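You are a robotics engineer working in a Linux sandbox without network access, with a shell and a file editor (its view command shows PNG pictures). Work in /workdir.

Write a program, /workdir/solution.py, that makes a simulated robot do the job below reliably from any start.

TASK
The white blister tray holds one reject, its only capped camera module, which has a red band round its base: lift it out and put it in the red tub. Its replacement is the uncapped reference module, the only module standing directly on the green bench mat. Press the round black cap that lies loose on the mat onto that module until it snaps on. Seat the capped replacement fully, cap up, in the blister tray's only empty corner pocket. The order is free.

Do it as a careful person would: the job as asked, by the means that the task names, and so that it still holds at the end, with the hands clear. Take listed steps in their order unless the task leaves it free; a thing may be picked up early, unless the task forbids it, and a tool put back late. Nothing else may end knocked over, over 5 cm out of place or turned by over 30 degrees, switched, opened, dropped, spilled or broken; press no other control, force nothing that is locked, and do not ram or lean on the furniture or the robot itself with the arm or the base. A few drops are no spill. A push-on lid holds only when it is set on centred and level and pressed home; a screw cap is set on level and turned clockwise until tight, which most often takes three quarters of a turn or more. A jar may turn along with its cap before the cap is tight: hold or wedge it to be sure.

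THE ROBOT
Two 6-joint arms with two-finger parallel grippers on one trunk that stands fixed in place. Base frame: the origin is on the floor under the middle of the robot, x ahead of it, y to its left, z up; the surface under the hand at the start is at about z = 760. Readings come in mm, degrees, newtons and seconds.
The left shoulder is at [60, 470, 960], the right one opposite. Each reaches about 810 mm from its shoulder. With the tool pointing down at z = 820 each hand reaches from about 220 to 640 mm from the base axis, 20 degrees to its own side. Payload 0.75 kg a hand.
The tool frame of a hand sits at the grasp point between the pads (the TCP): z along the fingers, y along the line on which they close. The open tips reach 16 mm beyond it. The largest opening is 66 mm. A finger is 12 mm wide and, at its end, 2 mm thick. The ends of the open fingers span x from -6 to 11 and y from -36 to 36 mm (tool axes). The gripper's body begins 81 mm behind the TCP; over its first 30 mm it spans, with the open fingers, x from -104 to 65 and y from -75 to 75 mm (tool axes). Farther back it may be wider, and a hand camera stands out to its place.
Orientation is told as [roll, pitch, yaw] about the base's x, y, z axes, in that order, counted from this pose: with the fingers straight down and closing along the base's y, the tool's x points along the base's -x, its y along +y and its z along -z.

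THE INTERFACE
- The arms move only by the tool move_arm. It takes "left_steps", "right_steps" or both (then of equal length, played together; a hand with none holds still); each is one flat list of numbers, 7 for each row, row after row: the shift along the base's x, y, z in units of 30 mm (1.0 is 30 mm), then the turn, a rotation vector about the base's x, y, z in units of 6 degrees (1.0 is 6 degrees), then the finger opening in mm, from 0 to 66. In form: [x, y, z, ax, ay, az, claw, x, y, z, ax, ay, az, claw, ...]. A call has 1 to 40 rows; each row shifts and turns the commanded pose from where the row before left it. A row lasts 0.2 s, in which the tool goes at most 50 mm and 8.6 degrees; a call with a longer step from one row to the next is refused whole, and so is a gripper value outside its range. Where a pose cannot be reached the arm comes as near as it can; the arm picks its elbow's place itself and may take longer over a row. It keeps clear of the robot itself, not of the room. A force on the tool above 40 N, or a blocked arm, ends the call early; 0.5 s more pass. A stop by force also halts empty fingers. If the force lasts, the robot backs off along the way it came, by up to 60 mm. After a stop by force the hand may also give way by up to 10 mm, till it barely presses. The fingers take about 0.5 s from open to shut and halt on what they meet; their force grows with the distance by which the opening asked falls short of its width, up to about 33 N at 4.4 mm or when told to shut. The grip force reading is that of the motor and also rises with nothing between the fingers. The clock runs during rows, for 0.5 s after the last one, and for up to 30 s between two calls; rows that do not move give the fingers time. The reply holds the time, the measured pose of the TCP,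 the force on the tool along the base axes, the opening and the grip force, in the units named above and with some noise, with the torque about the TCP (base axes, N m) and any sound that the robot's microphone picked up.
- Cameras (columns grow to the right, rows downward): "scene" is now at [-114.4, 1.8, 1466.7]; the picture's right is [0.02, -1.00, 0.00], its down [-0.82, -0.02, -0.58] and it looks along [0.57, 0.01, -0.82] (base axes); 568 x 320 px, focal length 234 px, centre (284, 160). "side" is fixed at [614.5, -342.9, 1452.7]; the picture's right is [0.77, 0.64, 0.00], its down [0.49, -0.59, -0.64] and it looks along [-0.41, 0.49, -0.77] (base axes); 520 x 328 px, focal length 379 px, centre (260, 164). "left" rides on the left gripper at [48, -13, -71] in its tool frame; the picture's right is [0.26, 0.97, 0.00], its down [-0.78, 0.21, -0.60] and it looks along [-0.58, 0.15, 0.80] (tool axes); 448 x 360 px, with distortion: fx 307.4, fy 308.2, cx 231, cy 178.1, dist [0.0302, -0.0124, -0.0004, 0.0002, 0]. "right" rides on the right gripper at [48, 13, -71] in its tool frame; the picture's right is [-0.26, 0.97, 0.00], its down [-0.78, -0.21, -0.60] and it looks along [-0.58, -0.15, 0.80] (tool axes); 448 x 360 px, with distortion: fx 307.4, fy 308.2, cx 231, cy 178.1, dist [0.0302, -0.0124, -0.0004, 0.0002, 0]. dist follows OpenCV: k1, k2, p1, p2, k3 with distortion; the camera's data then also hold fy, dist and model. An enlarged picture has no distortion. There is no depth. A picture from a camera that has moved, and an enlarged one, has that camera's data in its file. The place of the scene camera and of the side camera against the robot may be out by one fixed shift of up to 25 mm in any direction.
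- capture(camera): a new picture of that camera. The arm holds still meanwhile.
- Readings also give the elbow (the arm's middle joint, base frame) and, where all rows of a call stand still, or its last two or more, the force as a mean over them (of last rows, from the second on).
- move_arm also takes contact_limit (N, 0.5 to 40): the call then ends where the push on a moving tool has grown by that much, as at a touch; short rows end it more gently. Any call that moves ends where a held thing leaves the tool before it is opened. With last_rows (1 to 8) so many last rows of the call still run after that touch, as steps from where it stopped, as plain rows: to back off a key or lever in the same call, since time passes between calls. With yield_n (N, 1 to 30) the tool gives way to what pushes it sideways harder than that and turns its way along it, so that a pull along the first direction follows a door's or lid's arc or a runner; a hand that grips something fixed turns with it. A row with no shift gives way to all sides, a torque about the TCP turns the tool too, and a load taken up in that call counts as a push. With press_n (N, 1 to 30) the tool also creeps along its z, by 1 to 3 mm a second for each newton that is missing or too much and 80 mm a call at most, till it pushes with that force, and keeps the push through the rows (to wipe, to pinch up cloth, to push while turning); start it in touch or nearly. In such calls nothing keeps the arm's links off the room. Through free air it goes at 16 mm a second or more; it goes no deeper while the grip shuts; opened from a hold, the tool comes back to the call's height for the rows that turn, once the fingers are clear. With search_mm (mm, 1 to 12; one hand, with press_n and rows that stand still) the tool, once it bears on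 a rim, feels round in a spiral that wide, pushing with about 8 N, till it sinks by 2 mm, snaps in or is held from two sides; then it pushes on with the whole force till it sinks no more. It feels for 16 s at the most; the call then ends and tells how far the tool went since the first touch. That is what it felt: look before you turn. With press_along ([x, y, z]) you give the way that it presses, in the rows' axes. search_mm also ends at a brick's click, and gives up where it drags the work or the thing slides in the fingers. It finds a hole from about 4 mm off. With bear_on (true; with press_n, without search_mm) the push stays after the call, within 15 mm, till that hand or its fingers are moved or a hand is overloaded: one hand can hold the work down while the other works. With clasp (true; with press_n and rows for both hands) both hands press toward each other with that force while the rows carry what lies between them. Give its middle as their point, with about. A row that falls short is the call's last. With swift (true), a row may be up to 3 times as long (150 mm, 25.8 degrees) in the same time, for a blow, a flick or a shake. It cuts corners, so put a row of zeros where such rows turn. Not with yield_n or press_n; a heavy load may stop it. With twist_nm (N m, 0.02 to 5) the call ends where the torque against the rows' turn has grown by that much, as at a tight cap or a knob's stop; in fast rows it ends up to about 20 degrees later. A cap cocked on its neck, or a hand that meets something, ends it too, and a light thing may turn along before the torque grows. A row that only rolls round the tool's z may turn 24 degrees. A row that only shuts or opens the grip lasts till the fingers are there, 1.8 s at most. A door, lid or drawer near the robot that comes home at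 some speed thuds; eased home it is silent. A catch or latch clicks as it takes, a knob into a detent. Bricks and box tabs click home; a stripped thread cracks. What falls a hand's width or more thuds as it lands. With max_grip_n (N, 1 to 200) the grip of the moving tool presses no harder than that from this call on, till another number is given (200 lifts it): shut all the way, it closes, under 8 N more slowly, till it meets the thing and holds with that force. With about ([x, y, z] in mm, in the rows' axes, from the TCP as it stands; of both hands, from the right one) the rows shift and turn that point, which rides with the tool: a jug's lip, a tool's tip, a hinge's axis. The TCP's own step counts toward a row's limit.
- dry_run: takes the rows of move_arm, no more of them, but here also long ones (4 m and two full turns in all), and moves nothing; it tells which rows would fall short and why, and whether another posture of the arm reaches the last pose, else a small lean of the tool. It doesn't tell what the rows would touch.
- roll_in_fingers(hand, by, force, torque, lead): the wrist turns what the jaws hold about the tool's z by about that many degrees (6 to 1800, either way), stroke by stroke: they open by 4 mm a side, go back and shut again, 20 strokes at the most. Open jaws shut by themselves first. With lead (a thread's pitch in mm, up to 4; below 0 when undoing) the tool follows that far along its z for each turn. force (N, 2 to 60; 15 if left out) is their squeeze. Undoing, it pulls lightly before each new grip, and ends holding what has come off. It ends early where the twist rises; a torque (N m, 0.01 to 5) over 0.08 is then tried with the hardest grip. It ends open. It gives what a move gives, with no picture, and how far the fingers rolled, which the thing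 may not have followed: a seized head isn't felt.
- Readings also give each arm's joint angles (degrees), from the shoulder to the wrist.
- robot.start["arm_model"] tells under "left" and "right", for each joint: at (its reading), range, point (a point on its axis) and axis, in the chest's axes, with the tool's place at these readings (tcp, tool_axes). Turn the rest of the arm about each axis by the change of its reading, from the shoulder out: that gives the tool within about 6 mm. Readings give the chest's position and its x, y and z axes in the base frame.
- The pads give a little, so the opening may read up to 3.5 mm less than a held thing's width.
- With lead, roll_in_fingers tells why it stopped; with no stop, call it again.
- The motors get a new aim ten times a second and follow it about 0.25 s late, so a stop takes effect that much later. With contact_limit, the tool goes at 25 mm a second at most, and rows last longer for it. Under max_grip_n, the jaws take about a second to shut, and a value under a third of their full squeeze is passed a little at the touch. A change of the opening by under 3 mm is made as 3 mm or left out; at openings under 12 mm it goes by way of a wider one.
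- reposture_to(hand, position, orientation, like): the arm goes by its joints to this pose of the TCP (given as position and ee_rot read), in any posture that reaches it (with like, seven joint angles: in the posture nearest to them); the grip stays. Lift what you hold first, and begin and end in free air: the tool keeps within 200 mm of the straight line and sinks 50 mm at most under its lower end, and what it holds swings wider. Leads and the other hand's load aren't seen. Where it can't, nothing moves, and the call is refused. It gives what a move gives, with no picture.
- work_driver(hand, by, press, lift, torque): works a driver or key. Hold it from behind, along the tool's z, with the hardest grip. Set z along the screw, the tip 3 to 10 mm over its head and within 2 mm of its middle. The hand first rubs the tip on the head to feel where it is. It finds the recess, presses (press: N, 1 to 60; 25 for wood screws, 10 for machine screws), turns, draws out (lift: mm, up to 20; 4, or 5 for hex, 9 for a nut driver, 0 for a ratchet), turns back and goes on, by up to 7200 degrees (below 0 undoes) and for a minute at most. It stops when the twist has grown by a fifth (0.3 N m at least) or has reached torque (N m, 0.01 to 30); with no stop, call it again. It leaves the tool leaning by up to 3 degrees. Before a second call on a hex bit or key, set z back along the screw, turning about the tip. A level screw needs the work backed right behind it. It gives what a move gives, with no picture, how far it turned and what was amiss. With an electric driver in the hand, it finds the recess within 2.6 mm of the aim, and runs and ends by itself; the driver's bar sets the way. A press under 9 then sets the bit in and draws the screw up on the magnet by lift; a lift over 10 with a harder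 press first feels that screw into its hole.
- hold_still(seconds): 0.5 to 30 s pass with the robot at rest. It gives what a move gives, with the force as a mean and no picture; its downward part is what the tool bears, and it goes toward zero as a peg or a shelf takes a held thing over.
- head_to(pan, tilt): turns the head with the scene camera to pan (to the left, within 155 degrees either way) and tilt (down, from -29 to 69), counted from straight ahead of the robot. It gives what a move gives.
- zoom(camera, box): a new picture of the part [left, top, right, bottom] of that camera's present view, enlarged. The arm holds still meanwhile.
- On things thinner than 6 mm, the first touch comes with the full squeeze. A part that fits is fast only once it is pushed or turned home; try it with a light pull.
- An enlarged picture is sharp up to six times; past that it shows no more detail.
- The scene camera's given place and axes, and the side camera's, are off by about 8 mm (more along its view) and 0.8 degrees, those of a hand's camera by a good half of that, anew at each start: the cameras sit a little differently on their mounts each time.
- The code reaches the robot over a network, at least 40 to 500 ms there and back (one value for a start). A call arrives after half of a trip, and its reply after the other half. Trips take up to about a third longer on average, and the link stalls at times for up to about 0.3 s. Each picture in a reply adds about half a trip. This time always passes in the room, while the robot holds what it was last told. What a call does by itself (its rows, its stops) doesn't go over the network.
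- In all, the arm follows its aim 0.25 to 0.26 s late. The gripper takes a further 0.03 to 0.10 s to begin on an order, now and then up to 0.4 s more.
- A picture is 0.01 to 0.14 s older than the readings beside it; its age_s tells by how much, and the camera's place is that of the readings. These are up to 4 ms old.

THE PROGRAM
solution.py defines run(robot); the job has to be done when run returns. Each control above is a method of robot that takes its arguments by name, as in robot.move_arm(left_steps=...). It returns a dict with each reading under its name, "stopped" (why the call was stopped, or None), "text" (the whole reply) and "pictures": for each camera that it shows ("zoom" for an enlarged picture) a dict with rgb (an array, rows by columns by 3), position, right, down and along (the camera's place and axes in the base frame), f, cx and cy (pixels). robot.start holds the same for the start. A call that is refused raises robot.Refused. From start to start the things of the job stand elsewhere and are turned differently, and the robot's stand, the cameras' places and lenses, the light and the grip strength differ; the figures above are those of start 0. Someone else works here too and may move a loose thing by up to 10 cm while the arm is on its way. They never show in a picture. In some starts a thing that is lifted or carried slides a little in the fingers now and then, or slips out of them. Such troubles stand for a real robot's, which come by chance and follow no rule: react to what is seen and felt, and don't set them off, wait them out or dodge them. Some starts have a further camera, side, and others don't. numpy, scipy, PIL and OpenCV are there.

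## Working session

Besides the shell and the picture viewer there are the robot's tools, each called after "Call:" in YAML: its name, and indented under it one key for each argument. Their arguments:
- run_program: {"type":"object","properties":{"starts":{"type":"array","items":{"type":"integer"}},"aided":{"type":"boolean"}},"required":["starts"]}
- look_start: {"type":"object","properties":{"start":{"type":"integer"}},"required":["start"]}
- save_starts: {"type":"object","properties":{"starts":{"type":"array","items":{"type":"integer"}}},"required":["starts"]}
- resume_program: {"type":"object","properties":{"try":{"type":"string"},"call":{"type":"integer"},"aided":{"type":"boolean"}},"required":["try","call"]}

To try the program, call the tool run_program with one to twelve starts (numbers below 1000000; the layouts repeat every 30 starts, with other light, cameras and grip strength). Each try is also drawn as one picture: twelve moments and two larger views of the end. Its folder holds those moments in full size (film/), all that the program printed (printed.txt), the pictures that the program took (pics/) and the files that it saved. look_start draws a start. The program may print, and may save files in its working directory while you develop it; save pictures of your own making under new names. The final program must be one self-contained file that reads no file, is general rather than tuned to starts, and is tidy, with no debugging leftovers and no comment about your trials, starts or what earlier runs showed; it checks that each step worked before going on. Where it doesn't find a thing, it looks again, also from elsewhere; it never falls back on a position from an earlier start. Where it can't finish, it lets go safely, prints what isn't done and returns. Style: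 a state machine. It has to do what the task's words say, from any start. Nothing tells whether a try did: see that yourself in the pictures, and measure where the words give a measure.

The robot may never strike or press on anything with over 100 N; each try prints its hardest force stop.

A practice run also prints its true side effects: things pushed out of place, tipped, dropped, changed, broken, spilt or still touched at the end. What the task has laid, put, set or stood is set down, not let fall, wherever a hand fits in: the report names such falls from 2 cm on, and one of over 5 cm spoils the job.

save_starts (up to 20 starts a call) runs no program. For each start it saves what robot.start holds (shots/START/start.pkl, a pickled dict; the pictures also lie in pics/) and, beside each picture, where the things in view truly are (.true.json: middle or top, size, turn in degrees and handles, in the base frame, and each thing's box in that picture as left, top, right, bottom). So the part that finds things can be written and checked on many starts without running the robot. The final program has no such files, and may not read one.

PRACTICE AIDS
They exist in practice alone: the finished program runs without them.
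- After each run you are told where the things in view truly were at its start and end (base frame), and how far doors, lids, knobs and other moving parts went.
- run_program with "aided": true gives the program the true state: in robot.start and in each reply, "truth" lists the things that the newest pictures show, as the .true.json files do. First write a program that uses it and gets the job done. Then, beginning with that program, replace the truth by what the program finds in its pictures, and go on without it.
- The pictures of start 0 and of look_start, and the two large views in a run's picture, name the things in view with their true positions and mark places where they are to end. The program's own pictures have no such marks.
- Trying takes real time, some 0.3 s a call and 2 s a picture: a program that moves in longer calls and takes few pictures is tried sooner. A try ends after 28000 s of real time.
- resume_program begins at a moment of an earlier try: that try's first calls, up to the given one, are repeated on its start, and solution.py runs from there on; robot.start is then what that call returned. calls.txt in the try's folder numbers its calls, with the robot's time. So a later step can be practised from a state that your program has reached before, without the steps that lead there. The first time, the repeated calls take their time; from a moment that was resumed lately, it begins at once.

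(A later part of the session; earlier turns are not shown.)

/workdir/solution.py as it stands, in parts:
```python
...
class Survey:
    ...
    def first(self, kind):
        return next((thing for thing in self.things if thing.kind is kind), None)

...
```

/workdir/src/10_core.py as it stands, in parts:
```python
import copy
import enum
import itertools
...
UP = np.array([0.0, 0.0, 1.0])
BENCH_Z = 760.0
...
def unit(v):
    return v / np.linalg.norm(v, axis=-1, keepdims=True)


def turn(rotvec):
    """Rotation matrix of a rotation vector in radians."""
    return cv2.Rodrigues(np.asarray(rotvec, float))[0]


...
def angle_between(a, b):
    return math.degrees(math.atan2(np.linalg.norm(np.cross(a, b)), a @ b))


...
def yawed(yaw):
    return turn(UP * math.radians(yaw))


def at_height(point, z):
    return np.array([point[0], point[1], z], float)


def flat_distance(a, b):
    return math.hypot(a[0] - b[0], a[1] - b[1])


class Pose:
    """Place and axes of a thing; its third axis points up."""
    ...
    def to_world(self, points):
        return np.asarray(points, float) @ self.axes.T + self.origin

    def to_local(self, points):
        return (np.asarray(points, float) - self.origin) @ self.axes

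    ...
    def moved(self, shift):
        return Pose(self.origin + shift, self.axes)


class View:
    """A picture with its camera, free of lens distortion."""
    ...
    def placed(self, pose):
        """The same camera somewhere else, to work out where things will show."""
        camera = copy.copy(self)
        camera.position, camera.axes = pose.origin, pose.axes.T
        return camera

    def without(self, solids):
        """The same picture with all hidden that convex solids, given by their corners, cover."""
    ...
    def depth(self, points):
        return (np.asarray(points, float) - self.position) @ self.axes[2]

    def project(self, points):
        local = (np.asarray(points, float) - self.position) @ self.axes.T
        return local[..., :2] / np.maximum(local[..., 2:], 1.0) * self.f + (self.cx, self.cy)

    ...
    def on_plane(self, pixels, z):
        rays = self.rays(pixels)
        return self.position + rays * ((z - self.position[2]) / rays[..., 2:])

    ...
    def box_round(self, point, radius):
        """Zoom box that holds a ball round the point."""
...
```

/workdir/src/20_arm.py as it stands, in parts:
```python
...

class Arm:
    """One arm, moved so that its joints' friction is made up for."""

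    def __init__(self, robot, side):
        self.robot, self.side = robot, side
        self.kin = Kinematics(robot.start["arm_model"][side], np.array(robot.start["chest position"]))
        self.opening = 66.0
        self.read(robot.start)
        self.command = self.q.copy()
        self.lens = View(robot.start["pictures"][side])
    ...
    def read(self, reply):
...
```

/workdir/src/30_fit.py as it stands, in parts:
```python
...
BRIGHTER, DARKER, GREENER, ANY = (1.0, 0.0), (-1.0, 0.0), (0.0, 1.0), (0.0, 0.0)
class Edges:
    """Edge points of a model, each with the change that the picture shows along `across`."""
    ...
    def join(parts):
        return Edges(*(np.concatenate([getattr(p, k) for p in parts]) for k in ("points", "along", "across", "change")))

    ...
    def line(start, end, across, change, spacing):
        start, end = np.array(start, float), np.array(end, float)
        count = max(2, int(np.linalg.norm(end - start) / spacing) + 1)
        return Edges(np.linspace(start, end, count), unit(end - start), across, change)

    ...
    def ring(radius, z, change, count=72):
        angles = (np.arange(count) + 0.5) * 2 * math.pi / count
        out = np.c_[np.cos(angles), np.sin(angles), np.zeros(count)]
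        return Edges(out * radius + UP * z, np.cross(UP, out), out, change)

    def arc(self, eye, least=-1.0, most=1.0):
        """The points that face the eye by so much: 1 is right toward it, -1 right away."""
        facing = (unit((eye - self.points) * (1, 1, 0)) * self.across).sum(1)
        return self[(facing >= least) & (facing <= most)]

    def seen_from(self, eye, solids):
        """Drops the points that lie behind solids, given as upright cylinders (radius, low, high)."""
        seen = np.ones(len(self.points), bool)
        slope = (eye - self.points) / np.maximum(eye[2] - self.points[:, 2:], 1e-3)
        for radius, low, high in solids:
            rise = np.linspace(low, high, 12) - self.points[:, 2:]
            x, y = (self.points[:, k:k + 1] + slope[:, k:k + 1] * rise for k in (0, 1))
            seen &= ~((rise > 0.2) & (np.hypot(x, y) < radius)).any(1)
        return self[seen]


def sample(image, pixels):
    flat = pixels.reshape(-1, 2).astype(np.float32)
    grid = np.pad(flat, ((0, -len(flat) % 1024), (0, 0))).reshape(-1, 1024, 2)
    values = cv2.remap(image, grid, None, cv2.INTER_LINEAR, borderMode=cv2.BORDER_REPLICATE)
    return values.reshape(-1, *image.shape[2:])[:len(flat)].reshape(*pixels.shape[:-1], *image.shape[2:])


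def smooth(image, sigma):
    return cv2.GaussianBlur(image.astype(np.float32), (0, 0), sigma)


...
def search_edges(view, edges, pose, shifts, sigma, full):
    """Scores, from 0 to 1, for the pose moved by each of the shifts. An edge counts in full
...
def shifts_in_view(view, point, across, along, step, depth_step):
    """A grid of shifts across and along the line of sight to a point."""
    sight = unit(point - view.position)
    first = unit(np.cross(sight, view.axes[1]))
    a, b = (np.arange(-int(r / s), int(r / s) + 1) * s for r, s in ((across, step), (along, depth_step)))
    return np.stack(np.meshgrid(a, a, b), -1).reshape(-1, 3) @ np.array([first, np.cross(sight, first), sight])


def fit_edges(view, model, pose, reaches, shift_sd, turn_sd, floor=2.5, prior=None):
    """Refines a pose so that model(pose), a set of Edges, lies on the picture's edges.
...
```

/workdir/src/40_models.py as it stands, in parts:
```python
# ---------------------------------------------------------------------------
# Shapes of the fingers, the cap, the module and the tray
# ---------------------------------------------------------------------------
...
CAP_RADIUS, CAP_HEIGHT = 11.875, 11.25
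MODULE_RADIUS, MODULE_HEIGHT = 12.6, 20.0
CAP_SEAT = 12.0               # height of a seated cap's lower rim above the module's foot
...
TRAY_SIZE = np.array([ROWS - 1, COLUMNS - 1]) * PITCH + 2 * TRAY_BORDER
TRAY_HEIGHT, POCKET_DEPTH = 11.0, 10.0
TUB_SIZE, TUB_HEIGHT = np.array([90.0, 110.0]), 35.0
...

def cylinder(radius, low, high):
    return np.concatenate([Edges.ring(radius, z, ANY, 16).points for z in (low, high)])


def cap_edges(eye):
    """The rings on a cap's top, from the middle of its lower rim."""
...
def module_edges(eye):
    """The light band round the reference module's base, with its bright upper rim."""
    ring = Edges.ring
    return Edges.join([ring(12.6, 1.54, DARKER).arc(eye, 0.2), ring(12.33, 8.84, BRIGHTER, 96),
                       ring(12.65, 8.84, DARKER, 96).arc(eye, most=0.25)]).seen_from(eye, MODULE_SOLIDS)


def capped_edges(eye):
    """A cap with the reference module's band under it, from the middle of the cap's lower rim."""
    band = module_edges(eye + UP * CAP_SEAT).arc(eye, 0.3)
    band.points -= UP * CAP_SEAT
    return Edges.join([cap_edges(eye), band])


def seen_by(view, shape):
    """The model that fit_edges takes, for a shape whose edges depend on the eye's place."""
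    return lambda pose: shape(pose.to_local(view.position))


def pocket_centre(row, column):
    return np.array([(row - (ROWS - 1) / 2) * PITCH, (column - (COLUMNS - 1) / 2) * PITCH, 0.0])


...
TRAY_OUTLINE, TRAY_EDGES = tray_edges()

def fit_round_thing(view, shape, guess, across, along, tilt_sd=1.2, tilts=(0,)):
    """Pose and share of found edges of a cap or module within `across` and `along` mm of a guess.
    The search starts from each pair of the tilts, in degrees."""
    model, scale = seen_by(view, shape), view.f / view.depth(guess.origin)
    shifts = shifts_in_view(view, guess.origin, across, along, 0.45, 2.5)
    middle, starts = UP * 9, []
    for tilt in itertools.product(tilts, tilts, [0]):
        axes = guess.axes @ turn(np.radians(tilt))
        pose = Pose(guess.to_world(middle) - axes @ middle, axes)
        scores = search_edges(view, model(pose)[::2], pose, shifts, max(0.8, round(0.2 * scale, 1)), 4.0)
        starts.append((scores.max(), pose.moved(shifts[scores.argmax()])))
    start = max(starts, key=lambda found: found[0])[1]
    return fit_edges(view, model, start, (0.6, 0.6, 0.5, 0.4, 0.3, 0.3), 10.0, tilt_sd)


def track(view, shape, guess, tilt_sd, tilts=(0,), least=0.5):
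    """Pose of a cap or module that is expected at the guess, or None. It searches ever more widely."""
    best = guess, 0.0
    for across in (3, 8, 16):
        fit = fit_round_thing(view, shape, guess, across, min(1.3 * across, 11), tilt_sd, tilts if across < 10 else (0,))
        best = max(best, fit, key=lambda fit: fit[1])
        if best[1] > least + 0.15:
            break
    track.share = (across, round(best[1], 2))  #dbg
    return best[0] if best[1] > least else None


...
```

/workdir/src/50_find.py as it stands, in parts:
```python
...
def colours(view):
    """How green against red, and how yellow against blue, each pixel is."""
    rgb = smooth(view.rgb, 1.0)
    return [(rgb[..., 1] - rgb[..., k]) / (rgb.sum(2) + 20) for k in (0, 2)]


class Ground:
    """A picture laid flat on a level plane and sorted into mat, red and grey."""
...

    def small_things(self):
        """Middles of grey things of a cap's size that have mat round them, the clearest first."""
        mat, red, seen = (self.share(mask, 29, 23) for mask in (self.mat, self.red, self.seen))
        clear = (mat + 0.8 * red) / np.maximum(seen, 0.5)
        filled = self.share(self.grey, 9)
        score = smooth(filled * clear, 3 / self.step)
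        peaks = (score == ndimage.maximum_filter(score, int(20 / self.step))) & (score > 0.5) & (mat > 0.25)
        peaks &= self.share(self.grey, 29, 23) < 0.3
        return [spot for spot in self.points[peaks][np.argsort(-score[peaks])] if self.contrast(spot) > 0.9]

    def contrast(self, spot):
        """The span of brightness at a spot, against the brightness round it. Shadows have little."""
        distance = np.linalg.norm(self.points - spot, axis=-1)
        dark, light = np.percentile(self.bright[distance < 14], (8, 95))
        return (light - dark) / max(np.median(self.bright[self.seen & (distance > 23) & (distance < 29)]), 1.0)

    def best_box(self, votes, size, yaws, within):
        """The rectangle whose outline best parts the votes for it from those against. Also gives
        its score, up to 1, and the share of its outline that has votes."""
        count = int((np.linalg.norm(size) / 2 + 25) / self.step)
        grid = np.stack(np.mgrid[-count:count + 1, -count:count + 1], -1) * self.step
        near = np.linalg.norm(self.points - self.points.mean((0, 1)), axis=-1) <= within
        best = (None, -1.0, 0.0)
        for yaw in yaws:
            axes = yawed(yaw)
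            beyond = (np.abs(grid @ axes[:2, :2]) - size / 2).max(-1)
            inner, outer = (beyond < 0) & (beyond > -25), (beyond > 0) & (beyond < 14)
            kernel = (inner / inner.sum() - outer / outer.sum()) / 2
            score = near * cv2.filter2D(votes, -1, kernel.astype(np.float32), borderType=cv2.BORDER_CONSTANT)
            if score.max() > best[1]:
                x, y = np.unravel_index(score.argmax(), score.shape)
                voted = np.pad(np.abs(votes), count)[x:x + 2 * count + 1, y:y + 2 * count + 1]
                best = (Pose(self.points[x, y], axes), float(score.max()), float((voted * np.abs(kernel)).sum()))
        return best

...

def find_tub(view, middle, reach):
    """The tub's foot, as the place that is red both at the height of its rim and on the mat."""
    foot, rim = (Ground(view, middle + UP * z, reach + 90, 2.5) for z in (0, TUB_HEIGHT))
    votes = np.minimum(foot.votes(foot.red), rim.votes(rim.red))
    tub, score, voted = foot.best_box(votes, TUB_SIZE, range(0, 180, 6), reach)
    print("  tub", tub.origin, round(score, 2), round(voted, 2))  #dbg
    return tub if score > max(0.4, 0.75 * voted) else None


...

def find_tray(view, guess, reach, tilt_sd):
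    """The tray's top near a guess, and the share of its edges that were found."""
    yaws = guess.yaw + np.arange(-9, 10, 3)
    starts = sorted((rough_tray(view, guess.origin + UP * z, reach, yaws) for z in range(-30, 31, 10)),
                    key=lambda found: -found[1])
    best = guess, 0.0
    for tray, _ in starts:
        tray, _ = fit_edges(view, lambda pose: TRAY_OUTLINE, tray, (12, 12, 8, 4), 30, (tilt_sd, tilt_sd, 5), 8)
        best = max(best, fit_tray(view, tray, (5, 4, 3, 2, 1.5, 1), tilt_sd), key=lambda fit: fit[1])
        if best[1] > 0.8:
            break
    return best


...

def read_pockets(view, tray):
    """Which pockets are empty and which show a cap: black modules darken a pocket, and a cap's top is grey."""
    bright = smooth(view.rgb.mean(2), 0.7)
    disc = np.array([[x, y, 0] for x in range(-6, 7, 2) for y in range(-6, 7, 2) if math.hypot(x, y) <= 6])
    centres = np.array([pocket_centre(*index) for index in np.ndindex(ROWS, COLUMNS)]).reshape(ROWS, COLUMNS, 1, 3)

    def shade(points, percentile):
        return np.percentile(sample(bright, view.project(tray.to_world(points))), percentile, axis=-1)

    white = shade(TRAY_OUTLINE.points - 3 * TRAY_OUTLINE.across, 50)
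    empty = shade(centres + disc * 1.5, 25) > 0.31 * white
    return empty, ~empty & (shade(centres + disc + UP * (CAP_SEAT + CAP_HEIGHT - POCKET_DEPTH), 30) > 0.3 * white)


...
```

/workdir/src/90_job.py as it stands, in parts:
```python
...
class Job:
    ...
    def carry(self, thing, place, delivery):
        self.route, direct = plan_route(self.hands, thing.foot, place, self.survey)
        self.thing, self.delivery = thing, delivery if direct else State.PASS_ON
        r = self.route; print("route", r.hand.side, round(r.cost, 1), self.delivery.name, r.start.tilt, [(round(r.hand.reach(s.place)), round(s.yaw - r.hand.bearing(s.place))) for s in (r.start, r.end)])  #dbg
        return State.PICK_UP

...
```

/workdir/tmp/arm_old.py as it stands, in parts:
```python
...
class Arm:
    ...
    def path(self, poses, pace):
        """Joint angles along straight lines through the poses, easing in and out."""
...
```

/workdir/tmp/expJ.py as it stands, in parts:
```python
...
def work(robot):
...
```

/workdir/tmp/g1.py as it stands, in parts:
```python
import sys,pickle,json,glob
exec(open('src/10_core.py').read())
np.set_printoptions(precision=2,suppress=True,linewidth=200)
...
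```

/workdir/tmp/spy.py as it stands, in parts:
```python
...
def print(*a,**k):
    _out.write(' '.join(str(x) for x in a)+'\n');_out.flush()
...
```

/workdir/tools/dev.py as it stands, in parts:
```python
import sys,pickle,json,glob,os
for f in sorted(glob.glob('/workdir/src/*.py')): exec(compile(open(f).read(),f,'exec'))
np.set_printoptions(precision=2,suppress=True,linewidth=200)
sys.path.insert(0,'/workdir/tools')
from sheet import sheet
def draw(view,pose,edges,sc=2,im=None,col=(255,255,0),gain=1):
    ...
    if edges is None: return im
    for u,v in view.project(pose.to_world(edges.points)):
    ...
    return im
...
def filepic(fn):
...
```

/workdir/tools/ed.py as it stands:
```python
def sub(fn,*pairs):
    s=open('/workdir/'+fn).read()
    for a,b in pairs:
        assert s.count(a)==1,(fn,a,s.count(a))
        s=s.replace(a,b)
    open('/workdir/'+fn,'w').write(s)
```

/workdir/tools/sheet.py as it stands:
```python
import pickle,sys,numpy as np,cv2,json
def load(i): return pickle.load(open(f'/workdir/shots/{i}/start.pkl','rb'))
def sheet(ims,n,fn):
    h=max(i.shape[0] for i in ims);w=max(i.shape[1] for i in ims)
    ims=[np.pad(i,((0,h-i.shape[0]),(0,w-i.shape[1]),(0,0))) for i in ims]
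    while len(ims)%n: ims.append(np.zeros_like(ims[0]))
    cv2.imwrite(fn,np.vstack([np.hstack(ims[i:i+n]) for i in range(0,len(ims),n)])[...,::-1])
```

View /workdir/tmp/a.png

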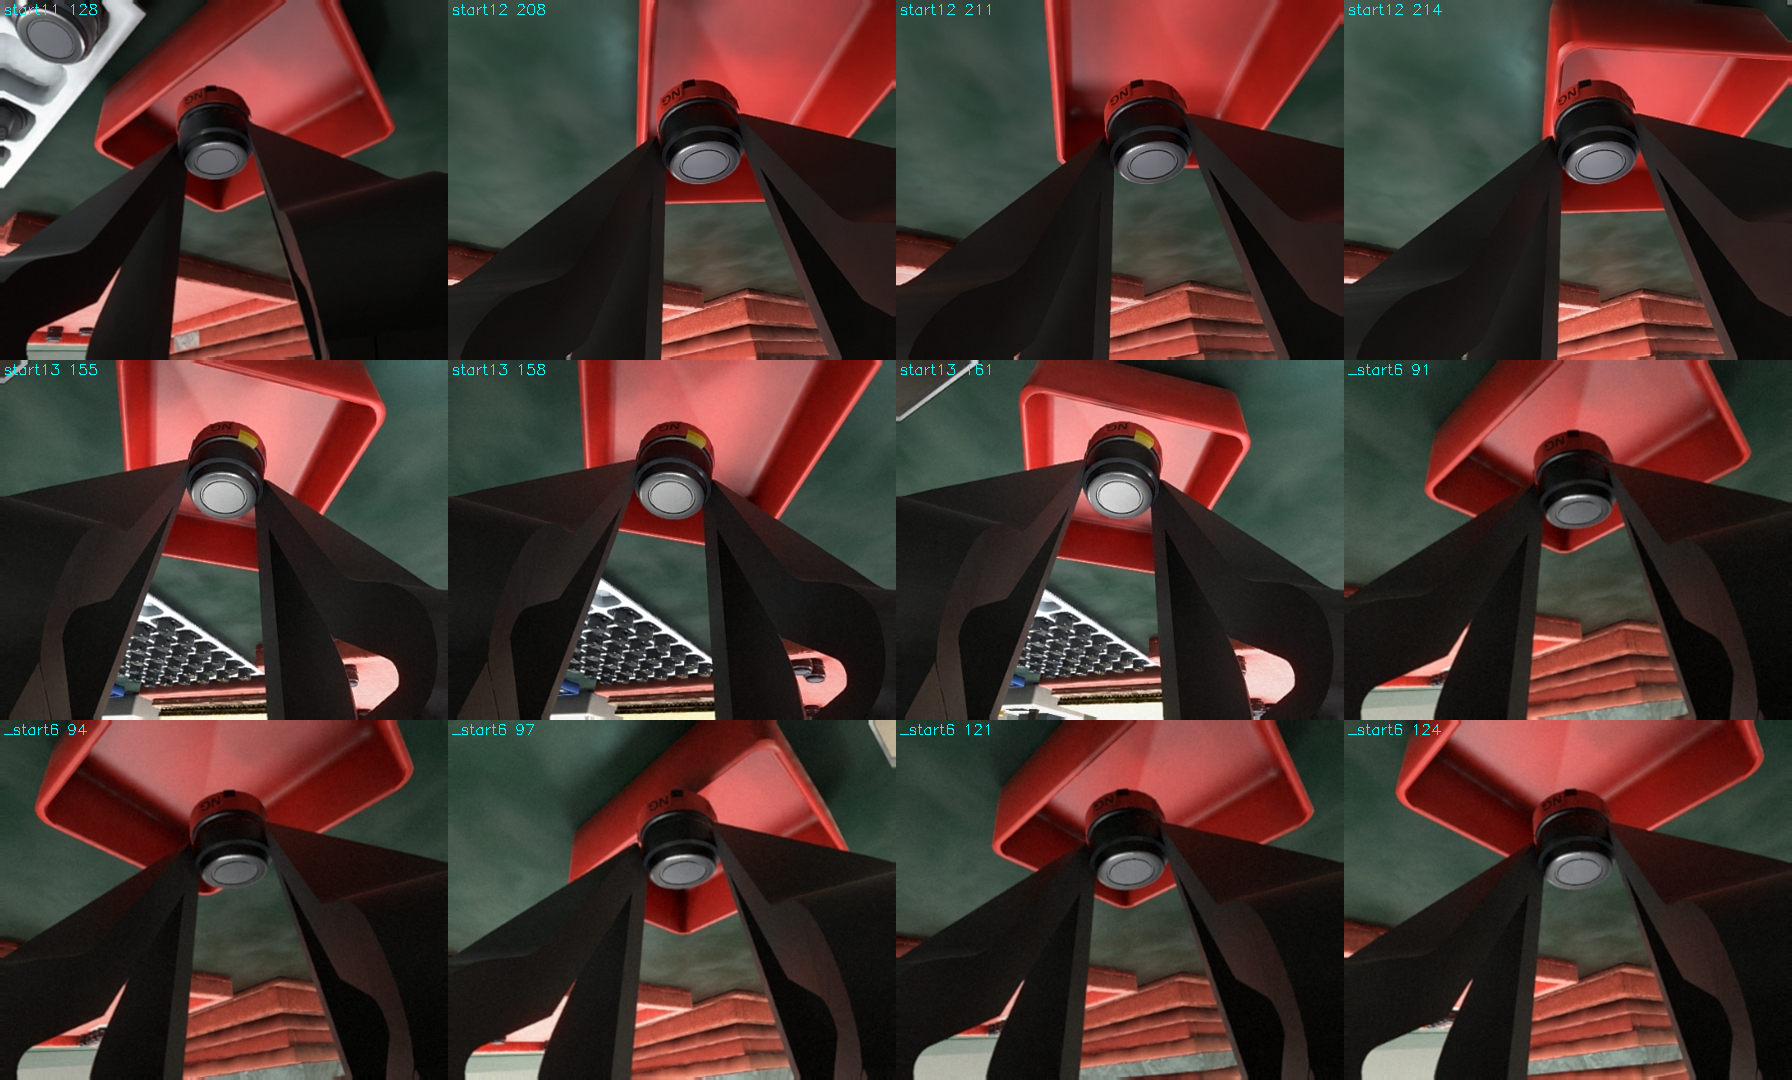

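```bash
cd /workdir && cp -r src tmp/src_ctx4 && python3 - <<'E'
import sys;sys.path.insert(0,'tools')
from ed import sub
sub('src/30_fit.py',
('''    def seen_from(self, eye, solids):''','''    def raised(self, height):
        return Edges(self.points + UP * height, self.along, self.across, self.change)

    def seen_from(self, eye, solids):'''))
sub('src/40_models.py',
('Shapes of the fingers, the cap, the module and the tray','Shapes of the fingers, the cap, the modules, the tray and the tub'),
('''def cylinder(radius, low, high):
    return np.concatenate([Edges.ring(radius, z, ANY, 16).points for z in (low, high)])


''','''def box_corners(size, height):
    return np.array(list(itertools.product((-size[0] / 2, size[0] / 2), (-size[1] / 2, size[1] / 2), (0, height))))


'''),
('''def capped_edges(eye):
    """A cap with the reference module's band under it, from the middle of the cap's lower rim."""
    band = module_edges(eye + UP * CAP_SEAT).arc(eye, 0.3)
    band.points -= UP * CAP_SEAT
    return Edges.join([cap_edges(eye), band])


def seen_by(view, shape):
    """The model that fit_edges takes, for a shape whose edges depend on the eye's place."""
    return lambda pose: shape(pose.to_local(view.position))
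''','''def seated_cap_edges(eye):
    return cap_edges(eye - UP * CAP_SEAT).raised(CAP_SEAT)


def band_edges(eye):
    """What shows of the light band under a cap."""
    return module_edges(eye).arc(eye, 0.3)


class Shape:
    """A turned part, with its origin in the middle of its foot."""

    def __init__(self, name, outline, rings, banded, standing):
        self.name, self.outline = name, np.array(outline)
        self.standing = standing    # gives the edges that show best while it stands upright
        self.height = outline[-1][1]
        self.middle = UP * self.height / 2
        self.hull = np.concatenate([Edges.ring(radius, z, ANY, 16).points for radius, z in outline])
        parts = [Edges.ring(radius, z, ANY, 48) for radius, z in rings]
        for z, way in BAND_RIMS if banded else ():
            rim = Edges.ring(MODULE_RADIUS, z, ANY, 64)
            parts.append(Edges(rim.points, rim.along, way, DARKER))
        self.rings = Edges.join(parts)

    def tumbled(self, eye):
        """Its rings and the outline of its walls, as far as they show from any side."""
        parts, bearing, distance = [self.rings], math.atan2(eye[1], eye[0]), math.hypot(eye[0], eye[1])
        for (radius, low), (above, high) in zip(self.outline, self.outline[1:]):
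            for side in (-1, 1) if radius == above and distance > 3 * radius else ():
                out = turn(UP * (bearing + side * math.acos(radius / distance)))[:, 0]
                parts.append(Edges.line(out * radius + UP * (low + 0.4), out * radius + UP * (high - 0.4), out, ANY, 1.0))
        edges = Edges.join(parts)
        sight = edges.points[:, None] + unit(eye - edges.points)[:, None] * np.arange(0.7, 24, 1.2)[:, None]
        solid = np.interp(sight[..., 2], self.outline[:, 1], self.outline[:, 0], 0, 0)
        return edges[~(np.hypot(sight[..., 0], sight[..., 1]) < solid - 0.2).any(1)]

    def underside(self, pose):
        """The point below its middle that is level with its lowest point."""
        return at_height(pose.to_world(self.middle), pose.to_world(self.hull)[:, 2].min())


def on_module(profile):
    return [(radius, z + CAP_SEAT) for radius, z in profile]


BAND_RIMS = [(1.5, -UP), (8.87, UP)]
CAP_OUTLINE = [(CAP_RADIUS, 0.0), (CAP_RADIUS, 7.43), (10.67, 7.93), (10.67, 10.3), (9.84, 11.05)]
CAP_RINGS = [(11.8, 0.0), (10.6, 0.0), (CAP_RADIUS, 7.43), (10.8, 8.0), (9.84, 11.05), (7.16, CAP_HEIGHT)]
BASE_OUTLINE = [(11.85, 0.7), (MODULE_RADIUS, 1.5), (MODULE_RADIUS, 8.87), (11.6, 8.9), (11.6, 11.5)]
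BARREL_OUTLINE = [(10.0, 11.6), (10.0, MODULE_HEIGHT)]
CAPPED_FORM = (BASE_OUTLINE + on_module(CAP_OUTLINE), BASE_OUTLINE[:1] + on_module(CAP_RINGS), True)

CAP = Shape("loose cap", CAP_OUTLINE, CAP_RINGS, False, cap_edges)
MODULE = Shape("uncapped module", BASE_OUTLINE + BARREL_OUTLINE, BASE_OUTLINE[::4] + BARREL_OUTLINE[1:], True, module_edges)
CAPPED = Shape("capped module", *CAPPED_FORM, seated_cap_edges)
REPLACEMENT = Shape("capped replacement", *CAPPED_FORM, lambda eye: Edges.join([seated_cap_edges(eye), band_edges(eye)]))


def stands(pose):
    return angle_between(pose.up, UP) < 15


def seen_by(view, edges):
    """The model that fit_edges takes, for edges that depend on the eye's place."""
    return lambda pose: edges(pose.to_local(view.position))


def tub_edges(eye):
    """The tub's outline: the foot of the walls that face the eye, and the rim of the others."""
    parts = []
    for axis, side in itertools.product((0, 1), (-1, 1)):
        out, along = side * np.eye(3)[[axis, 1 - axis]]
        middle = out * TUB_SIZE[axis] / 2 + UP * (0 if eye @ out > TUB_SIZE[axis] / 2 else TUB_HEIGHT)
        half = along * (TUB_SIZE[1 - axis] / 2 - 10)
        parts.append(Edges.line(middle - half, middle + half, out, GREENER, 1.5))
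    return Edges.join(parts)
'''),
('''def fit_round_thing(view, shape, guess, across, along, tilt_sd=1.2, tilts=(0,)):
    """Pose and share of found edges of a cap or module within `across` and `along` mm of a guess.
    The search starts from each pair of the tilts, in degrees."""
    model, scale = seen_by(view, shape), view.f / view.depth(guess.origin)
    shifts = shifts_in_view(view, guess.origin, across, along, 0.45, 2.5)
    middle, starts = UP * 9, []
''','''def fit_part(view, edges, guess, across, along, tilt_sd, tilts=(0,)):
    """Pose and share of found edges of a cap or module within `across` and `along` mm of a guess.
    The search starts from each pair of the tilts, in degrees."""
    model, scale = seen_by(view, edges), view.f / view.depth(guess.origin)
    shifts = shifts_in_view(view, guess.origin, across, along, 0.45, 2.5)
    middle, starts = UP * np.median(model(guess).points[:, 2]), []
'''),
('''def track(view, shape, guess, tilt_sd, tilts=(0,), least=0.5):
    """Pose of a cap or module that is expected at the guess, or None. It searches ever more widely."""
    best = guess, 0.0
    for across in (3, 8, 16):
        fit = fit_round_thing(view, shape, guess, across, min(1.3 * across, 11), tilt_sd, tilts if across < 10 else (0,))
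''','''def fit_tumbled(view, shape, middle, across):
    """Pose and share of found edges of a part that lies anyhow, with its middle near a point."""
    model, blur = seen_by(view, shape.tumbled), round(0.7 * view.f / view.depth(middle), 1)

    def best_fit(poses, shifts, count):
        starts = []
        for pose in poses:
            edges = model(pose)[::2]
            scores = search_edges(view, edges, pose, shifts, blur, 3.0)
            starts.append((scores.max() * len(edges.points) ** 0.5, pose.moved(shifts[scores.argmax()])))
        fits = [fit_edges(view, model, start, (1.6, 1.2, 0.8, 0.6, 0.4, 0.4), 10.0, (15, 15, 0.1), 1.5)
                for _, start in sorted(starts, key=lambda found: -found[0])[:count]]
        return max(fits, key=lambda fit: len(model(fit[0]).points) * (fit[1] - 0.35))

    def posed(middle, axes):
        return Pose(middle - axes @ shape.middle, axes)

    heights = np.linspace(-0.995, 0.995, 160)
    spiral = [turn(UP * 2.4 * k) @ turn((0, math.acos(z), 0)) for k, z in enumerate(heights)]
    rough, _ = best_fit([posed(middle, axes) for axes in spiral], shifts_in_view(view, middle, across, 16, 1.3, 16), 10)
    nearby = [posed(rough.to_world(shape.middle), rough.axes @ turn(np.radians(tilt)))
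              for tilt in itertools.product((-8, 0, 8), (-8, 0, 8), [0])]
    return best_fit(nearby, shifts_in_view(view, middle, 3, 16, 0.7, 4), 4)


def track(view, edges, guess, tilt_sd, tilts=(0,), least=0.5):
    """Pose of a cap or module that is expected at the guess, or None. It searches ever more widely."""
    best = guess, 0.0
    for across in (3, 8, 16):
        fit = fit_part(view, edges, guess, across, min(1.3 * across, 11), tilt_sd, tilts if across < 10 else (0,))
'''))
E
cat > tmp/n5.py <<'E'
exec(open('tools/dev.py').read())
import time
res=pickle.load(open('tmp/odd.pkl','rb'))
for r,i,tag,pic,o,ax,share in res:
    v=View(pic);shape=CAP if 'rou' in tag else CAPPED
    spot=v.on_plane((v.width/2,v.height/2),772);t=time.time()
    pose,sh=fit_tumbled(v,shape,spot,13)
    p2=track(v,shape.tumbled,pose.moved((1,1,1)),4,least=0.3)
    print(r,i,tag,pose.to_world(shape.middle),pose.up,round(sh,2),round(time.time()-t,1),track.share,p2 and p2.origin-pose.origin,'stand',round(fit_part(v,shape.standing,Pose(spot-shape.middle),10,26,3)[1],2),'mod',round(fit_part(v,module_edges,Pose(spot-shape.middle),10,26,3)[1],2))
E
sed -i 's/fit_round_thing/fit_part/g' src/*.py; python3 tmp/n5.py
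```

```text
1 45 ODDref left [400.21 255.3  764.56] [ 0.04  0.04 -1.  ] 0.77 6.5 (3, 0.74) [-0.    0.09  0.17] stand 0.31 mod 0.91
1 47 ODDref left [405.3  242.6  768.76] [ 0.05  0.03 -1.  ] 0.73 5.9 (3, 0.7) [ 0.02 -0.01 -0.05] stand 0.35 mod 0.89
1 49 ODDref left [414.13 239.58 771.65] [ 0.05  0.01 -1.  ] 0.67 5.2 (3, 0.65) [ 0.62  0.38 -1.26] stand 0.35 mod 0.91
10 38 ODDref left [491.88 328.24 766.23] [ 0.22 -0.97  0.  ] 0.58 5.4 (3, 0.62) [-0.86  2.7   3.13] stand 0.25 mod 0.44
10 40 ODDref left [495.56 339.63 765.63] [ 0.23 -0.97 -0.  ] 0.8 5.5 (3, 0.78) [-0.09 -0.01 -0.08] stand 0.22 mod 0.07
10 42 ODDref left [493.43 346.82 771.5 ] [ 0.24 -0.97  0.01] 0.73 5.5 (3, 0.64) [ 0.05  0.25 -0.38] stand 0.25 mod 0.11
10 58 ODDred right [ 451.79 -306.57  777.69] [ 0.78 -0.63 -0.  ] 0.64 5.7 (3, 0.58) [ 0.12 -0.16 -0.31] stand 0.18 mod 0.09
10 60 ODDred right [ 443.64 -308.93  775.24] [ 0.78 -0.62 -0.01] 0.71 5.7 (3, 0.58) [ 0.16  0.04 -0.29] stand 0.23 mod 0.08
10 62 ODDred right [ 444.61 -313.88  776.35] [ 0.78 -0.63 -0.01] 0.67 5.2 (3, 0.63) [ 0.01  0.03 -0.09] stand 0.21 mod 0.18
18 22 ODDrou left [437.79 258.49 766.04] [0.33 0.94 0.  ] 0.8 3.7 (3, 0.78) [0.01 0.03 0.06] stand 0.18 mod 0.15
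18 24 ODDrou left [447.81 269.74 758.38] [0.29 0.95 0.07] 0.79 3.7 (3, 0.73) [ 0.69 -0.24  0.44] stand 0.12 mod 0.08
18 26 ODDrou left [447.94 275.34 773.  ] [0.31 0.95 0.01] 0.67 3.5 (3, 0.62) [-0.03 -0.08  0.09] stand 0.19 mod 0.27
18 48 ODDred right [ 406.53 -228.82  771.66] [0.81 0.58 0.01] 0.78 5.1 (3, 0.78) [-0.1  -0.01  0.06] stand 0.23 mod 0.17
18 50 ODDred right [ 409.64 -224.17  772.7 ] [ 0.82  0.57 -0.  ] 0.61 5.5 (3, 0.55) [ 1.22  0.33 -1.71] stand 0.23 mod 0.11
18 52 ODDred right [ 407.7  -222.4   776.89] [ 0.8   0.6  -0.05] 0.62 5.2 (3, 0.51) [ 0.32  3.49 -4.33] stand 0.14 mod 0.13
5 38 ODDref left [359.74 240.99 774.95] [0.54 0.84 0.03] 0.65 5.4 (3, 0.61) [ 0.05 -0.21 -0.35] stand 0.19 mod 0.15
5 40 ODDref left [353.89 247.38 774.75] [0.54 0.84 0.03] 0.69 5.8 (3, 0.66) [ 0.06 -0.   -0.11] stand 0.2 mod 0.1
5 42 ODDref left [345.71 241.1  777.51] [ 0.53  0.85 -0.01] 0.63 5.7 (3, 0.62) [-0.25 -0.48  0.69] stand 0.22 mod 0.34
5 58 ODDred right [ 342.09 -150.24  771.7 ] [ 0.61 -0.79 -0.08] 0.54 5.7 (3, 0.54) [-0.06  0.02  0.08] stand 0.26 mod 0.26
5 60 ODDred right [ 340.21 -150.73  768.28] [ 0.6  -0.8  -0.07] 0.8 5.5 (3, 0.76) [-0.32 -0.04  0.55] stand 0.07 mod 0.14
5 62 ODDred right [ 340.51 -149.59  773.23] [ 0.6  -0.79 -0.09] 0.69 5.6 (3, 0.65) [-0.46  0.23 -0.93] stand 0.21 mod 0.18
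```

```bash
cd /workdir && grep -h "stopped" runs/01[89]_*/log.txt runs/02*/log.txt | sed 's/[0-9.]\+/N/g' | sort | uniq -c | head; python3 - <<'E'
import sys;sys.path.insert(0,'tools')
from ed import sub
s=open('src/50_find.py').read()
a=s.index('    def small_things');b=s.index('    def contrast')
s=s[:a]+'''    def small_things(self, in_tub=False):
        """Middles of grey things of a cap's size that have mat, or the tub's red, round them."""
        mat, red, seen = (self.share(mask, 29, 23) for mask in (self.mat, self.red, self.seen))
        clear = (mat + (1.0 if in_tub else 0.8) * red) / np.maximum(seen, 0.5)
        score = smooth(self.share(self.grey, 9) * clear, 3 / self.step)
        peaks = (score == ndimage.maximum_filter(score, int(20 / self.step))) & (score > (0.3 if in_tub else 0.42))
        peaks &= (self.share(self.grey, 29, 23) < 0.3) & ((red if in_tub else mat) > 0.25)
        return [spot for spot in self.points[peaks][np.argsort(-score[peaks])] if in_tub or self.contrast(spot) > 0.9]

'''+s[b:]
a=s.index('def find_tub');b=s.index('def find_tray')
s=s[:a]+'''def find_tub(view, middle, reach, height_sd):
    """The tub's foot, or None. It is sought where it is red both at the height of the rim and on the mat."""
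    foot, rim = (Ground(view, middle + UP * z, reach + 90, 2.5) for z in (0, TUB_HEIGHT))
    votes = np.minimum(foot.votes(foot.red), rim.votes(rim.red))
    tub, score = foot.best_box(votes, TUB_SIZE, range(0, 180, 6), reach)
    fits = [fit_edges(view, seen_by(view, tub_edges), Pose(tub.origin, yawed(tub.yaw + quarter)), (16, 12, 8, 5, 3, 2),
                      (20, 20, height_sd), (height_sd / 2, height_sd / 2, 8), 3) for quarter in (0, 90)]
    tub, share = max(fits, key=lambda fit: fit[1])
    print("  tub", tub.origin, round(score, 2), round(share, 2))  #dbg
    return tub if score > 0.15 and share > 0.55 else None


def rough_tray(view, middle, reach, yaws):
    ground = Ground(view, middle, reach + 200, 3.0)
    return ground.best_box(ground.votes(ground.grey), TRAY_SIZE, yaws, reach)


'''+s[b:]
a=s.index('def read_pockets')
s=s[:a]+'''def find_part(view, shape, middle, level, anyhow):
    """Pose of a part that stands with its middle near a point, or that lies there anyhow; else None."""
    pose, share = fit_part(view, shape.standing, Pose(middle - level @ shape.middle, level), 9, 26, 3.0)
    print("  cand", shape.name, middle, pose.origin, pose.up, round(share, 2))  #dbg
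    if share > 0.65 and stands(pose):
        return pose
    if anyhow:
        pose, share = fit_tumbled(view, shape, middle, 14)
        print("  tumbled", pose.origin, pose.up, round(share, 2))  #dbg
        if share > 0.48:
            return pose
    return None


class TrayPicture:
    """The tray's brightness, against that of its white border."""

    def __init__(self, view, tray):
        self.view, self.tray, self.bright = view, tray, smooth(view.rgb.mean(2), 0.7)
        self.white = 1.0
        self.white = np.median(self.shade(TRAY_OUTLINE.points - 3 * TRAY_OUTLINE.across))

    def shade(self, points):
        return sample(self.bright, self.view.project(self.tray.to_world(points))) / self.white

    def disc(self, pocket, radius, height, percentile):
        points = np.concatenate([Edges.ring(radius * k / 3, height, ANY, 6 * k).points for k in (1, 2, 3)])
        return np.percentile(self.shade(pocket_centre(*pocket) + points), percentile)

    def is_empty(self, pocket):
        """A black module darkens its pocket."""
        return self.disc(pocket, 9, 0, 25) > 0.31

    def cap_grey(self, pocket):
        """A cap's top is lighter than a module's lens."""
        return self.disc(pocket, 5.5, CAPPED.height - POCKET_DEPTH, 30)

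    def darkened(self, earlier):
        """The places that have turned darker since an earlier picture, as where a part has fallen."""
        xs, ys = (np.arange(-side / 2, side / 2, 1.5) for side in TRAY_SIZE)
        points = np.stack(np.meshgrid(xs, ys, [0.0], indexing="ij"), -1)[:, :, 0]
        change = smooth(np.maximum(earlier.shade(points) - self.shade(points) - 0.15, 0), 4.5)
        peaks = (change == ndimage.maximum_filter(change, 25)) & (change > 0.08)
        print("  darkened", np.sort(change[change == ndimage.maximum_filter(change, 25)])[::-1][:4])  #dbg
        return self.tray.to_world(points[peaks][np.argsort(-change[peaks])])
'''
open('src/50_find.py','w').write(s)
sub('src/50_find.py',
('''        """The rectangle whose outline best parts the votes for it from those against. Also gives
        its score, up to 1, and the share of its outline that has votes."""''','''        """The rectangle whose outline best parts the votes for it from those against, and its score."""'''),
('best = (None, -1.0, 0.0)','best = (None, -1.0)'),
('''                x, y = np.unravel_index(score.argmax(), score.shape)
                voted = np.pad(np.abs(votes), count)[x:x + 2 * count + 1, y:y + 2 * count + 1]
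                best = (Pose(self.points[x, y], axes), float(score.max()), float((voted * np.abs(kernel)).sum()))
''','''                best = (Pose(self.points.reshape(-1, 3)[score.argmax()], axes), float(score.max()))
'''))
sub('src/20_arm.py',('''class Arm:
''','''class OutOfSight(Setback):
    """A thing is not seen where it should be."""


class Arm:
'''))
sub('src/10_core.py',('import copy\n','import contextlib\nimport copy\n'),
('''def at_height(''','''def wrapped(angle):
    return (angle + 180) % 360 - 180


def at_height('''))
E
cat > src/60_survey.py <<'E'


# ---------------------------------------------------------------------------
# The survey with the head camera
# ---------------------------------------------------------------------------

WORK_MIDDLE = np.array([430.0, 30.0, BENCH_Z])
FARTHEST = 650.0
HEAD_AIMS = [(0, 50), (14, 46), (-14, 54)]


@dataclass
class Thing:
    foot: np.ndarray
    shape: Shape = None     # if it is seen to stand upright
    seen: bool = True       # or else it is only a place to look at


def within(box, size, points, margin=0.0):
    return (np.abs(box.to_local(points)[..., :2]) < size / 2 + margin).all(-1)


def slid_to_height(view, point, z):
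    return view.on_plane(view.project(point), z)


class Survey:
    """What the head camera shows of the tray, the tub and loose parts of the given shapes,
    with the mat at BENCH_Z."""

    def __init__(self, robot, aim, shapes, first):
        self.robot, self.lift = robot, 0.0
        robot.head_to(pan=aim[0], tilt=aim[1])
        self.whole = View(robot.capture(camera="scene")["pictures"]["scene"])
        self.tray, self.pockets = self.see_tray(first.tray.yaw if first else 0.0)
        area = self.look(WORK_MIDDLE, 240).without([self.tray.to_world(box_corners(TRAY_SIZE + 3, -TRAY_HEIGHT))])
        self.tub = find_tub(area, WORK_MIDDLE, 330, 0.1)
        self.ground = Ground(area, WORK_MIDDLE + UP * 8, 400)
        if not self.ground.mat.any():
            raise OutOfSight("the mat is not in sight")
        self.mat_edge = np.percentile(self.ground.points[self.ground.mat][:, 0], 1)
        self.clutter = self.see_clutter()
        spots = [spot for spot in self.ground.small_things() if self.mat_edge < spot[0] < FARTHEST and not self.in_tub(spot)]
        self.things = [self.identify(spot, shapes) for spot in spots[:6]]
        self.things += [Thing(at_height(spot, BENCH_Z)) for spot in self.ground.small_things(True) if self.in_tub(spot)]
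        for spot in self.pockets.darkened(first.pockets)[:3] if first else ():
            self.things.append(Thing(at_height(spot, BENCH_Z)))
        print("survey", self.tray.origin, self.tub and self.tub.origin, *[f'{t.shape and t.shape.name}{t.foot[:2].round().astype(int)}' for t in self.things])  #dbg

    def look(self, point, radius):
        box = self.whole.box_round(point - UP * self.lift, radius)
        view = View(self.robot.zoom(camera="scene", box=box)["pictures"]["zoom"])
        return view.placed(view.pose.moved(UP * self.lift))

    def see_tray(self, usual_yaw):
        top, whole = WORK_MIDDLE + UP * TRAY_HEIGHT, self.whole
        for _ in range(3):
            rough, _ = rough_tray(whole, top, 340, range(-90, 90, 6))
            view = self.look(rough.origin, 175)
            for yaw in (rough.yaw, rough.yaw + 90):
                yaw = usual_yaw + (yaw - usual_yaw + 90) % 180 - 90
                tray, share = find_tray(view, Pose(rough.origin, yawed(yaw)), 70, 0.3)
                if share > 0.7:
                    self.lift = top[2] - tray.origin[2]
                    return Pose(at_height(tray.origin, top[2]), yawed(tray.yaw)), TrayPicture(view, tray)
            whole = whole.without([rough.to_world(box_corners(TRAY_SIZE * 0.8, 0))])
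        raise OutOfSight("the blister tray is not in sight")

    def see_clutter(self):
        """Where other things stand on the bench."""
        points = self.ground.points
        other = (self.ground.share(self.ground.mat, 20) < 0.15) & (points[..., 0] > self.mat_edge + 60)
        return other & ~self.at_tray(points, 20) & ~self.in_tub(points, 30)

    def identify(self, spot, shapes):
        view = self.look(spot, 30)
        for shape in shapes:
            pose, share = fit_part(view, shape.standing, Pose(spot - shape.middle), 9, 0, 0.3)
            print("  identify", spot, shape.name, round(share, 2))  #dbg
            if share > (0.45 if shape is MODULE else 0.62):
                return Thing(slid_to_height(view, pose.origin, BENCH_Z), shape)
        return Thing(at_height(spot, BENCH_Z))

    def shows_seated(self, pocket):
        """Whether a capped module stands on the floor of a pocket."""
        if self.pockets.is_empty(pocket):
            return False
        floor = self.pocket_floor(pocket)
        view = self.look(floor + UP * 18, 30)
        pose, share = fit_part(view, CAPPED.standing, Pose(floor), 6, 0, 0.3)
        top = slid_to_height(view, pose.to_world(UP * CAPPED.height), floor[2] + CAPPED.height)
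        print("  seated?", pocket, round(share, 2), top - floor)  #dbg
        return share > 0.55 and flat_distance(top, floor) < 3.5

    def pocket_floor(self, pocket):
        return self.tray.to_world(pocket_centre(*pocket) - UP * POCKET_DEPTH)

    def at_tray(self, points, margin=0.0):
        return within(self.tray, TRAY_SIZE, points, margin)

    def in_tub(self, points, margin=0.0):
        return within(self.tub, TUB_SIZE, points, margin) if self.tub else np.zeros(points.shape[:-1], bool)

    def over_clutter(self, points):
        cells = ((points - self.ground.points[0, 0])[:, :2] / self.ground.step).astype(int)
        return self.clutter[tuple(np.clip(cells, 0, len(self.clutter) - 1).T)]

    def obstacles(self, *places):
        """Boxes (pose of the foot, size, height) round all but the things at the places, the first of
        which is where the hand is to work."""
        boxes = [(Pose(thing.foot), np.full(2, 24.0), 23.0) for thing in self.things
                 if all(flat_distance(thing.foot, place) > 18 for place in places) and not self.at_tray(thing.foot)]
        if not self.at_tray(places[0]):
            foot = self.tray.moved(-UP * TRAY_HEIGHT)
            boxes += [(foot, TRAY_SIZE, TRAY_HEIGHT), (foot, TRAY_SIZE - 22, CAPPED.height)]
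        for axis, side in itertools.product((0, 1), (-1, 1)) if self.tub else ():
            out = np.eye(3)[axis]
            boxes.append((self.tub.carry(Pose(out * side * TUB_SIZE[axis] / 2)), np.where(out[:2], 2.0, TUB_SIZE), TUB_HEIGHT))
        return boxes

    def free_spots(self):
        """Places with bare mat all round, well away from the bench's edge."""
        clear = (self.ground.share(self.ground.mat, 55) > 0.985) & (self.ground.points[..., 0] > self.mat_edge + 80)
        return self.ground.points[::14, ::14][clear[::14, ::14]] - UP * 8
E
cat > tmp/n6.py <<'E'
exec(open('tools/dev.py').read())
ims=[]
for d in sorted(glob.glob('runs/020_*')):
    m,T,data=pickle.load(open(d+'/data.pkl','rb'))
    for i,e in enumerate(data):
        if e['tag'].startswith('DISCARD') and e['pic'].get('dist') is not None:
            v=View(e['pic']);tub=[t for t in e['truth'] if t['name']=='reject tub'][0]
            dark=(smooth(v.rgb.max(2),2)<48)&(np.arange(360)[:,None]>80)&(colours(v)[0]<.03)&(colours(v)[0]>-.1);v.hidden[cv2.dilate(dark.astype(np.uint8),np.ones((9,9)))>0]=255;cv2.circle(v.hidden,(225,130),58,255,-1)
            p=find_tub(v,np.r_[tub['centre'][:2],755],130,6)
            print(d[-7:],tub['centre'],tub['yaw'],p and round(p.yaw),p and p.up)
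            ims.append(draw(v,p,tub_edges(p.to_local(v.position)),sc=1) if p else v.rgb)
sheet(ims[:12],4,'tmp/a.png')
E
mkdir -p tmp/hold && mv src/70_hand.py src/80_plan.py src/90_job.py tmp/hold/ && python3 tmp/n6.py
```

```text
      4     raise Setback(f"the {selfNside} arm was stopped: {selfNreply['stopped']}")
      3    !! stopped N stopped in row N (left hand): the force on the tool passed its limit at N N (the readings are from after the stop); the commanded pose is now the measured one
     10    !! stopped N stopped in row N (left hand): the held thing left the tool; the commanded pose is now the measured one
      3    !! stopped N stopped in row N (right hand): the held thing left the tool; the commanded pose is now the measured one
      1 <run_path>NSetback: the left arm was stopped: stopped in row N (left hand): the force on the tool passed its limit at N N (the readings are from after the stop); the commanded pose is now the measured one
      2 <run_path>NSetback: the left arm was stopped: stopped in row N (left hand): the held thing left the tool; the commanded pose is now the measured one
      1 <run_path>NSetback: the right arm was stopped: stopped in row N (right hand): the held thing left the tool; the commanded pose is now the measured one
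      1 G   !! the left arm was stopped: stopped in row N (left hand): the force on t
      1 G   !! the left arm was stopped: stopped in row N (left hand): the held thin
      1 G   !! the left arm was stopped: stopped in row N (left hand): the held thing
  tub [377.41  52.84 759.54] 0.4 0.81
start11 [368.0, 49.0, 777.0] 84.0 82 [ 0.02 -0.01  1.  ]
  tub [352.65  59.1  732.5 ] 0.3 0.45
start12 [307.0, 25.0, 777.0] -52.0 None None
  tub [339.78  56.65 746.7 ] 0.32 0.71
start12 [307.0, 25.0, 777.0] -52.0 39 [-0.05  0.06  1.  ]
  tub [303.81  24.37 761.15] 0.27 0.99
start12 [307.0, 25.0, 777.0] -52.0 130 [-0.02  0.04  1.  ]
  tub [305.34 216.65 753.16] 0.38 0.93
start13 [307.0, 215.0, 777.0] -131.0 46 [-0.01 -0.03  1.  ]
  tub [306.33 217.23 753.62] 0.36 0.8
start13 [307.0, 215.0, 777.0] -131.0 -134 [-0.   -0.03  1.  ]
  tub [306.34 215.15 752.33] 0.39 0.93
start13 [307.0, 215.0, 777.0] -131.0 46 [ 0.01 -0.05  1.  ]
  tub [363.62  90.25 752.59] 0.41 0.78
_start6 [362.0, 100.0, 777.0] -96.0 90 [-0.04  0.07  1.  ]
  tub [365.69  88.35 753.81] 0.33 0.85
_start6 [362.0, 100.0, 777.0] -96.0 90 [-0.03  0.06  1.  ]
  tub [360.9   92.11 750.54] 0.37 0.89
_start6 [362.0, 100.0, 777.0] -96.0 88 [-0.07  0.09  0.99]
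  tub [362.97  89.92 752.32] 0.38 0.76
_start6 [362.0, 100.0, 777.0] -96.0 90 [-0.03  0.08  1.  ]
  tub [375.96  96.33 745.18] 0.34 0.87
_start6 [362.0, 100.0, 777.0] -96.0 -88 [0.   0.03 1.  ]
  tub [361.12  90.79 752.06] 0.39 1.0
_start6 [362.0, 100.0, 777.0] -96.0 90 [-0.03  0.1   0.99]
```

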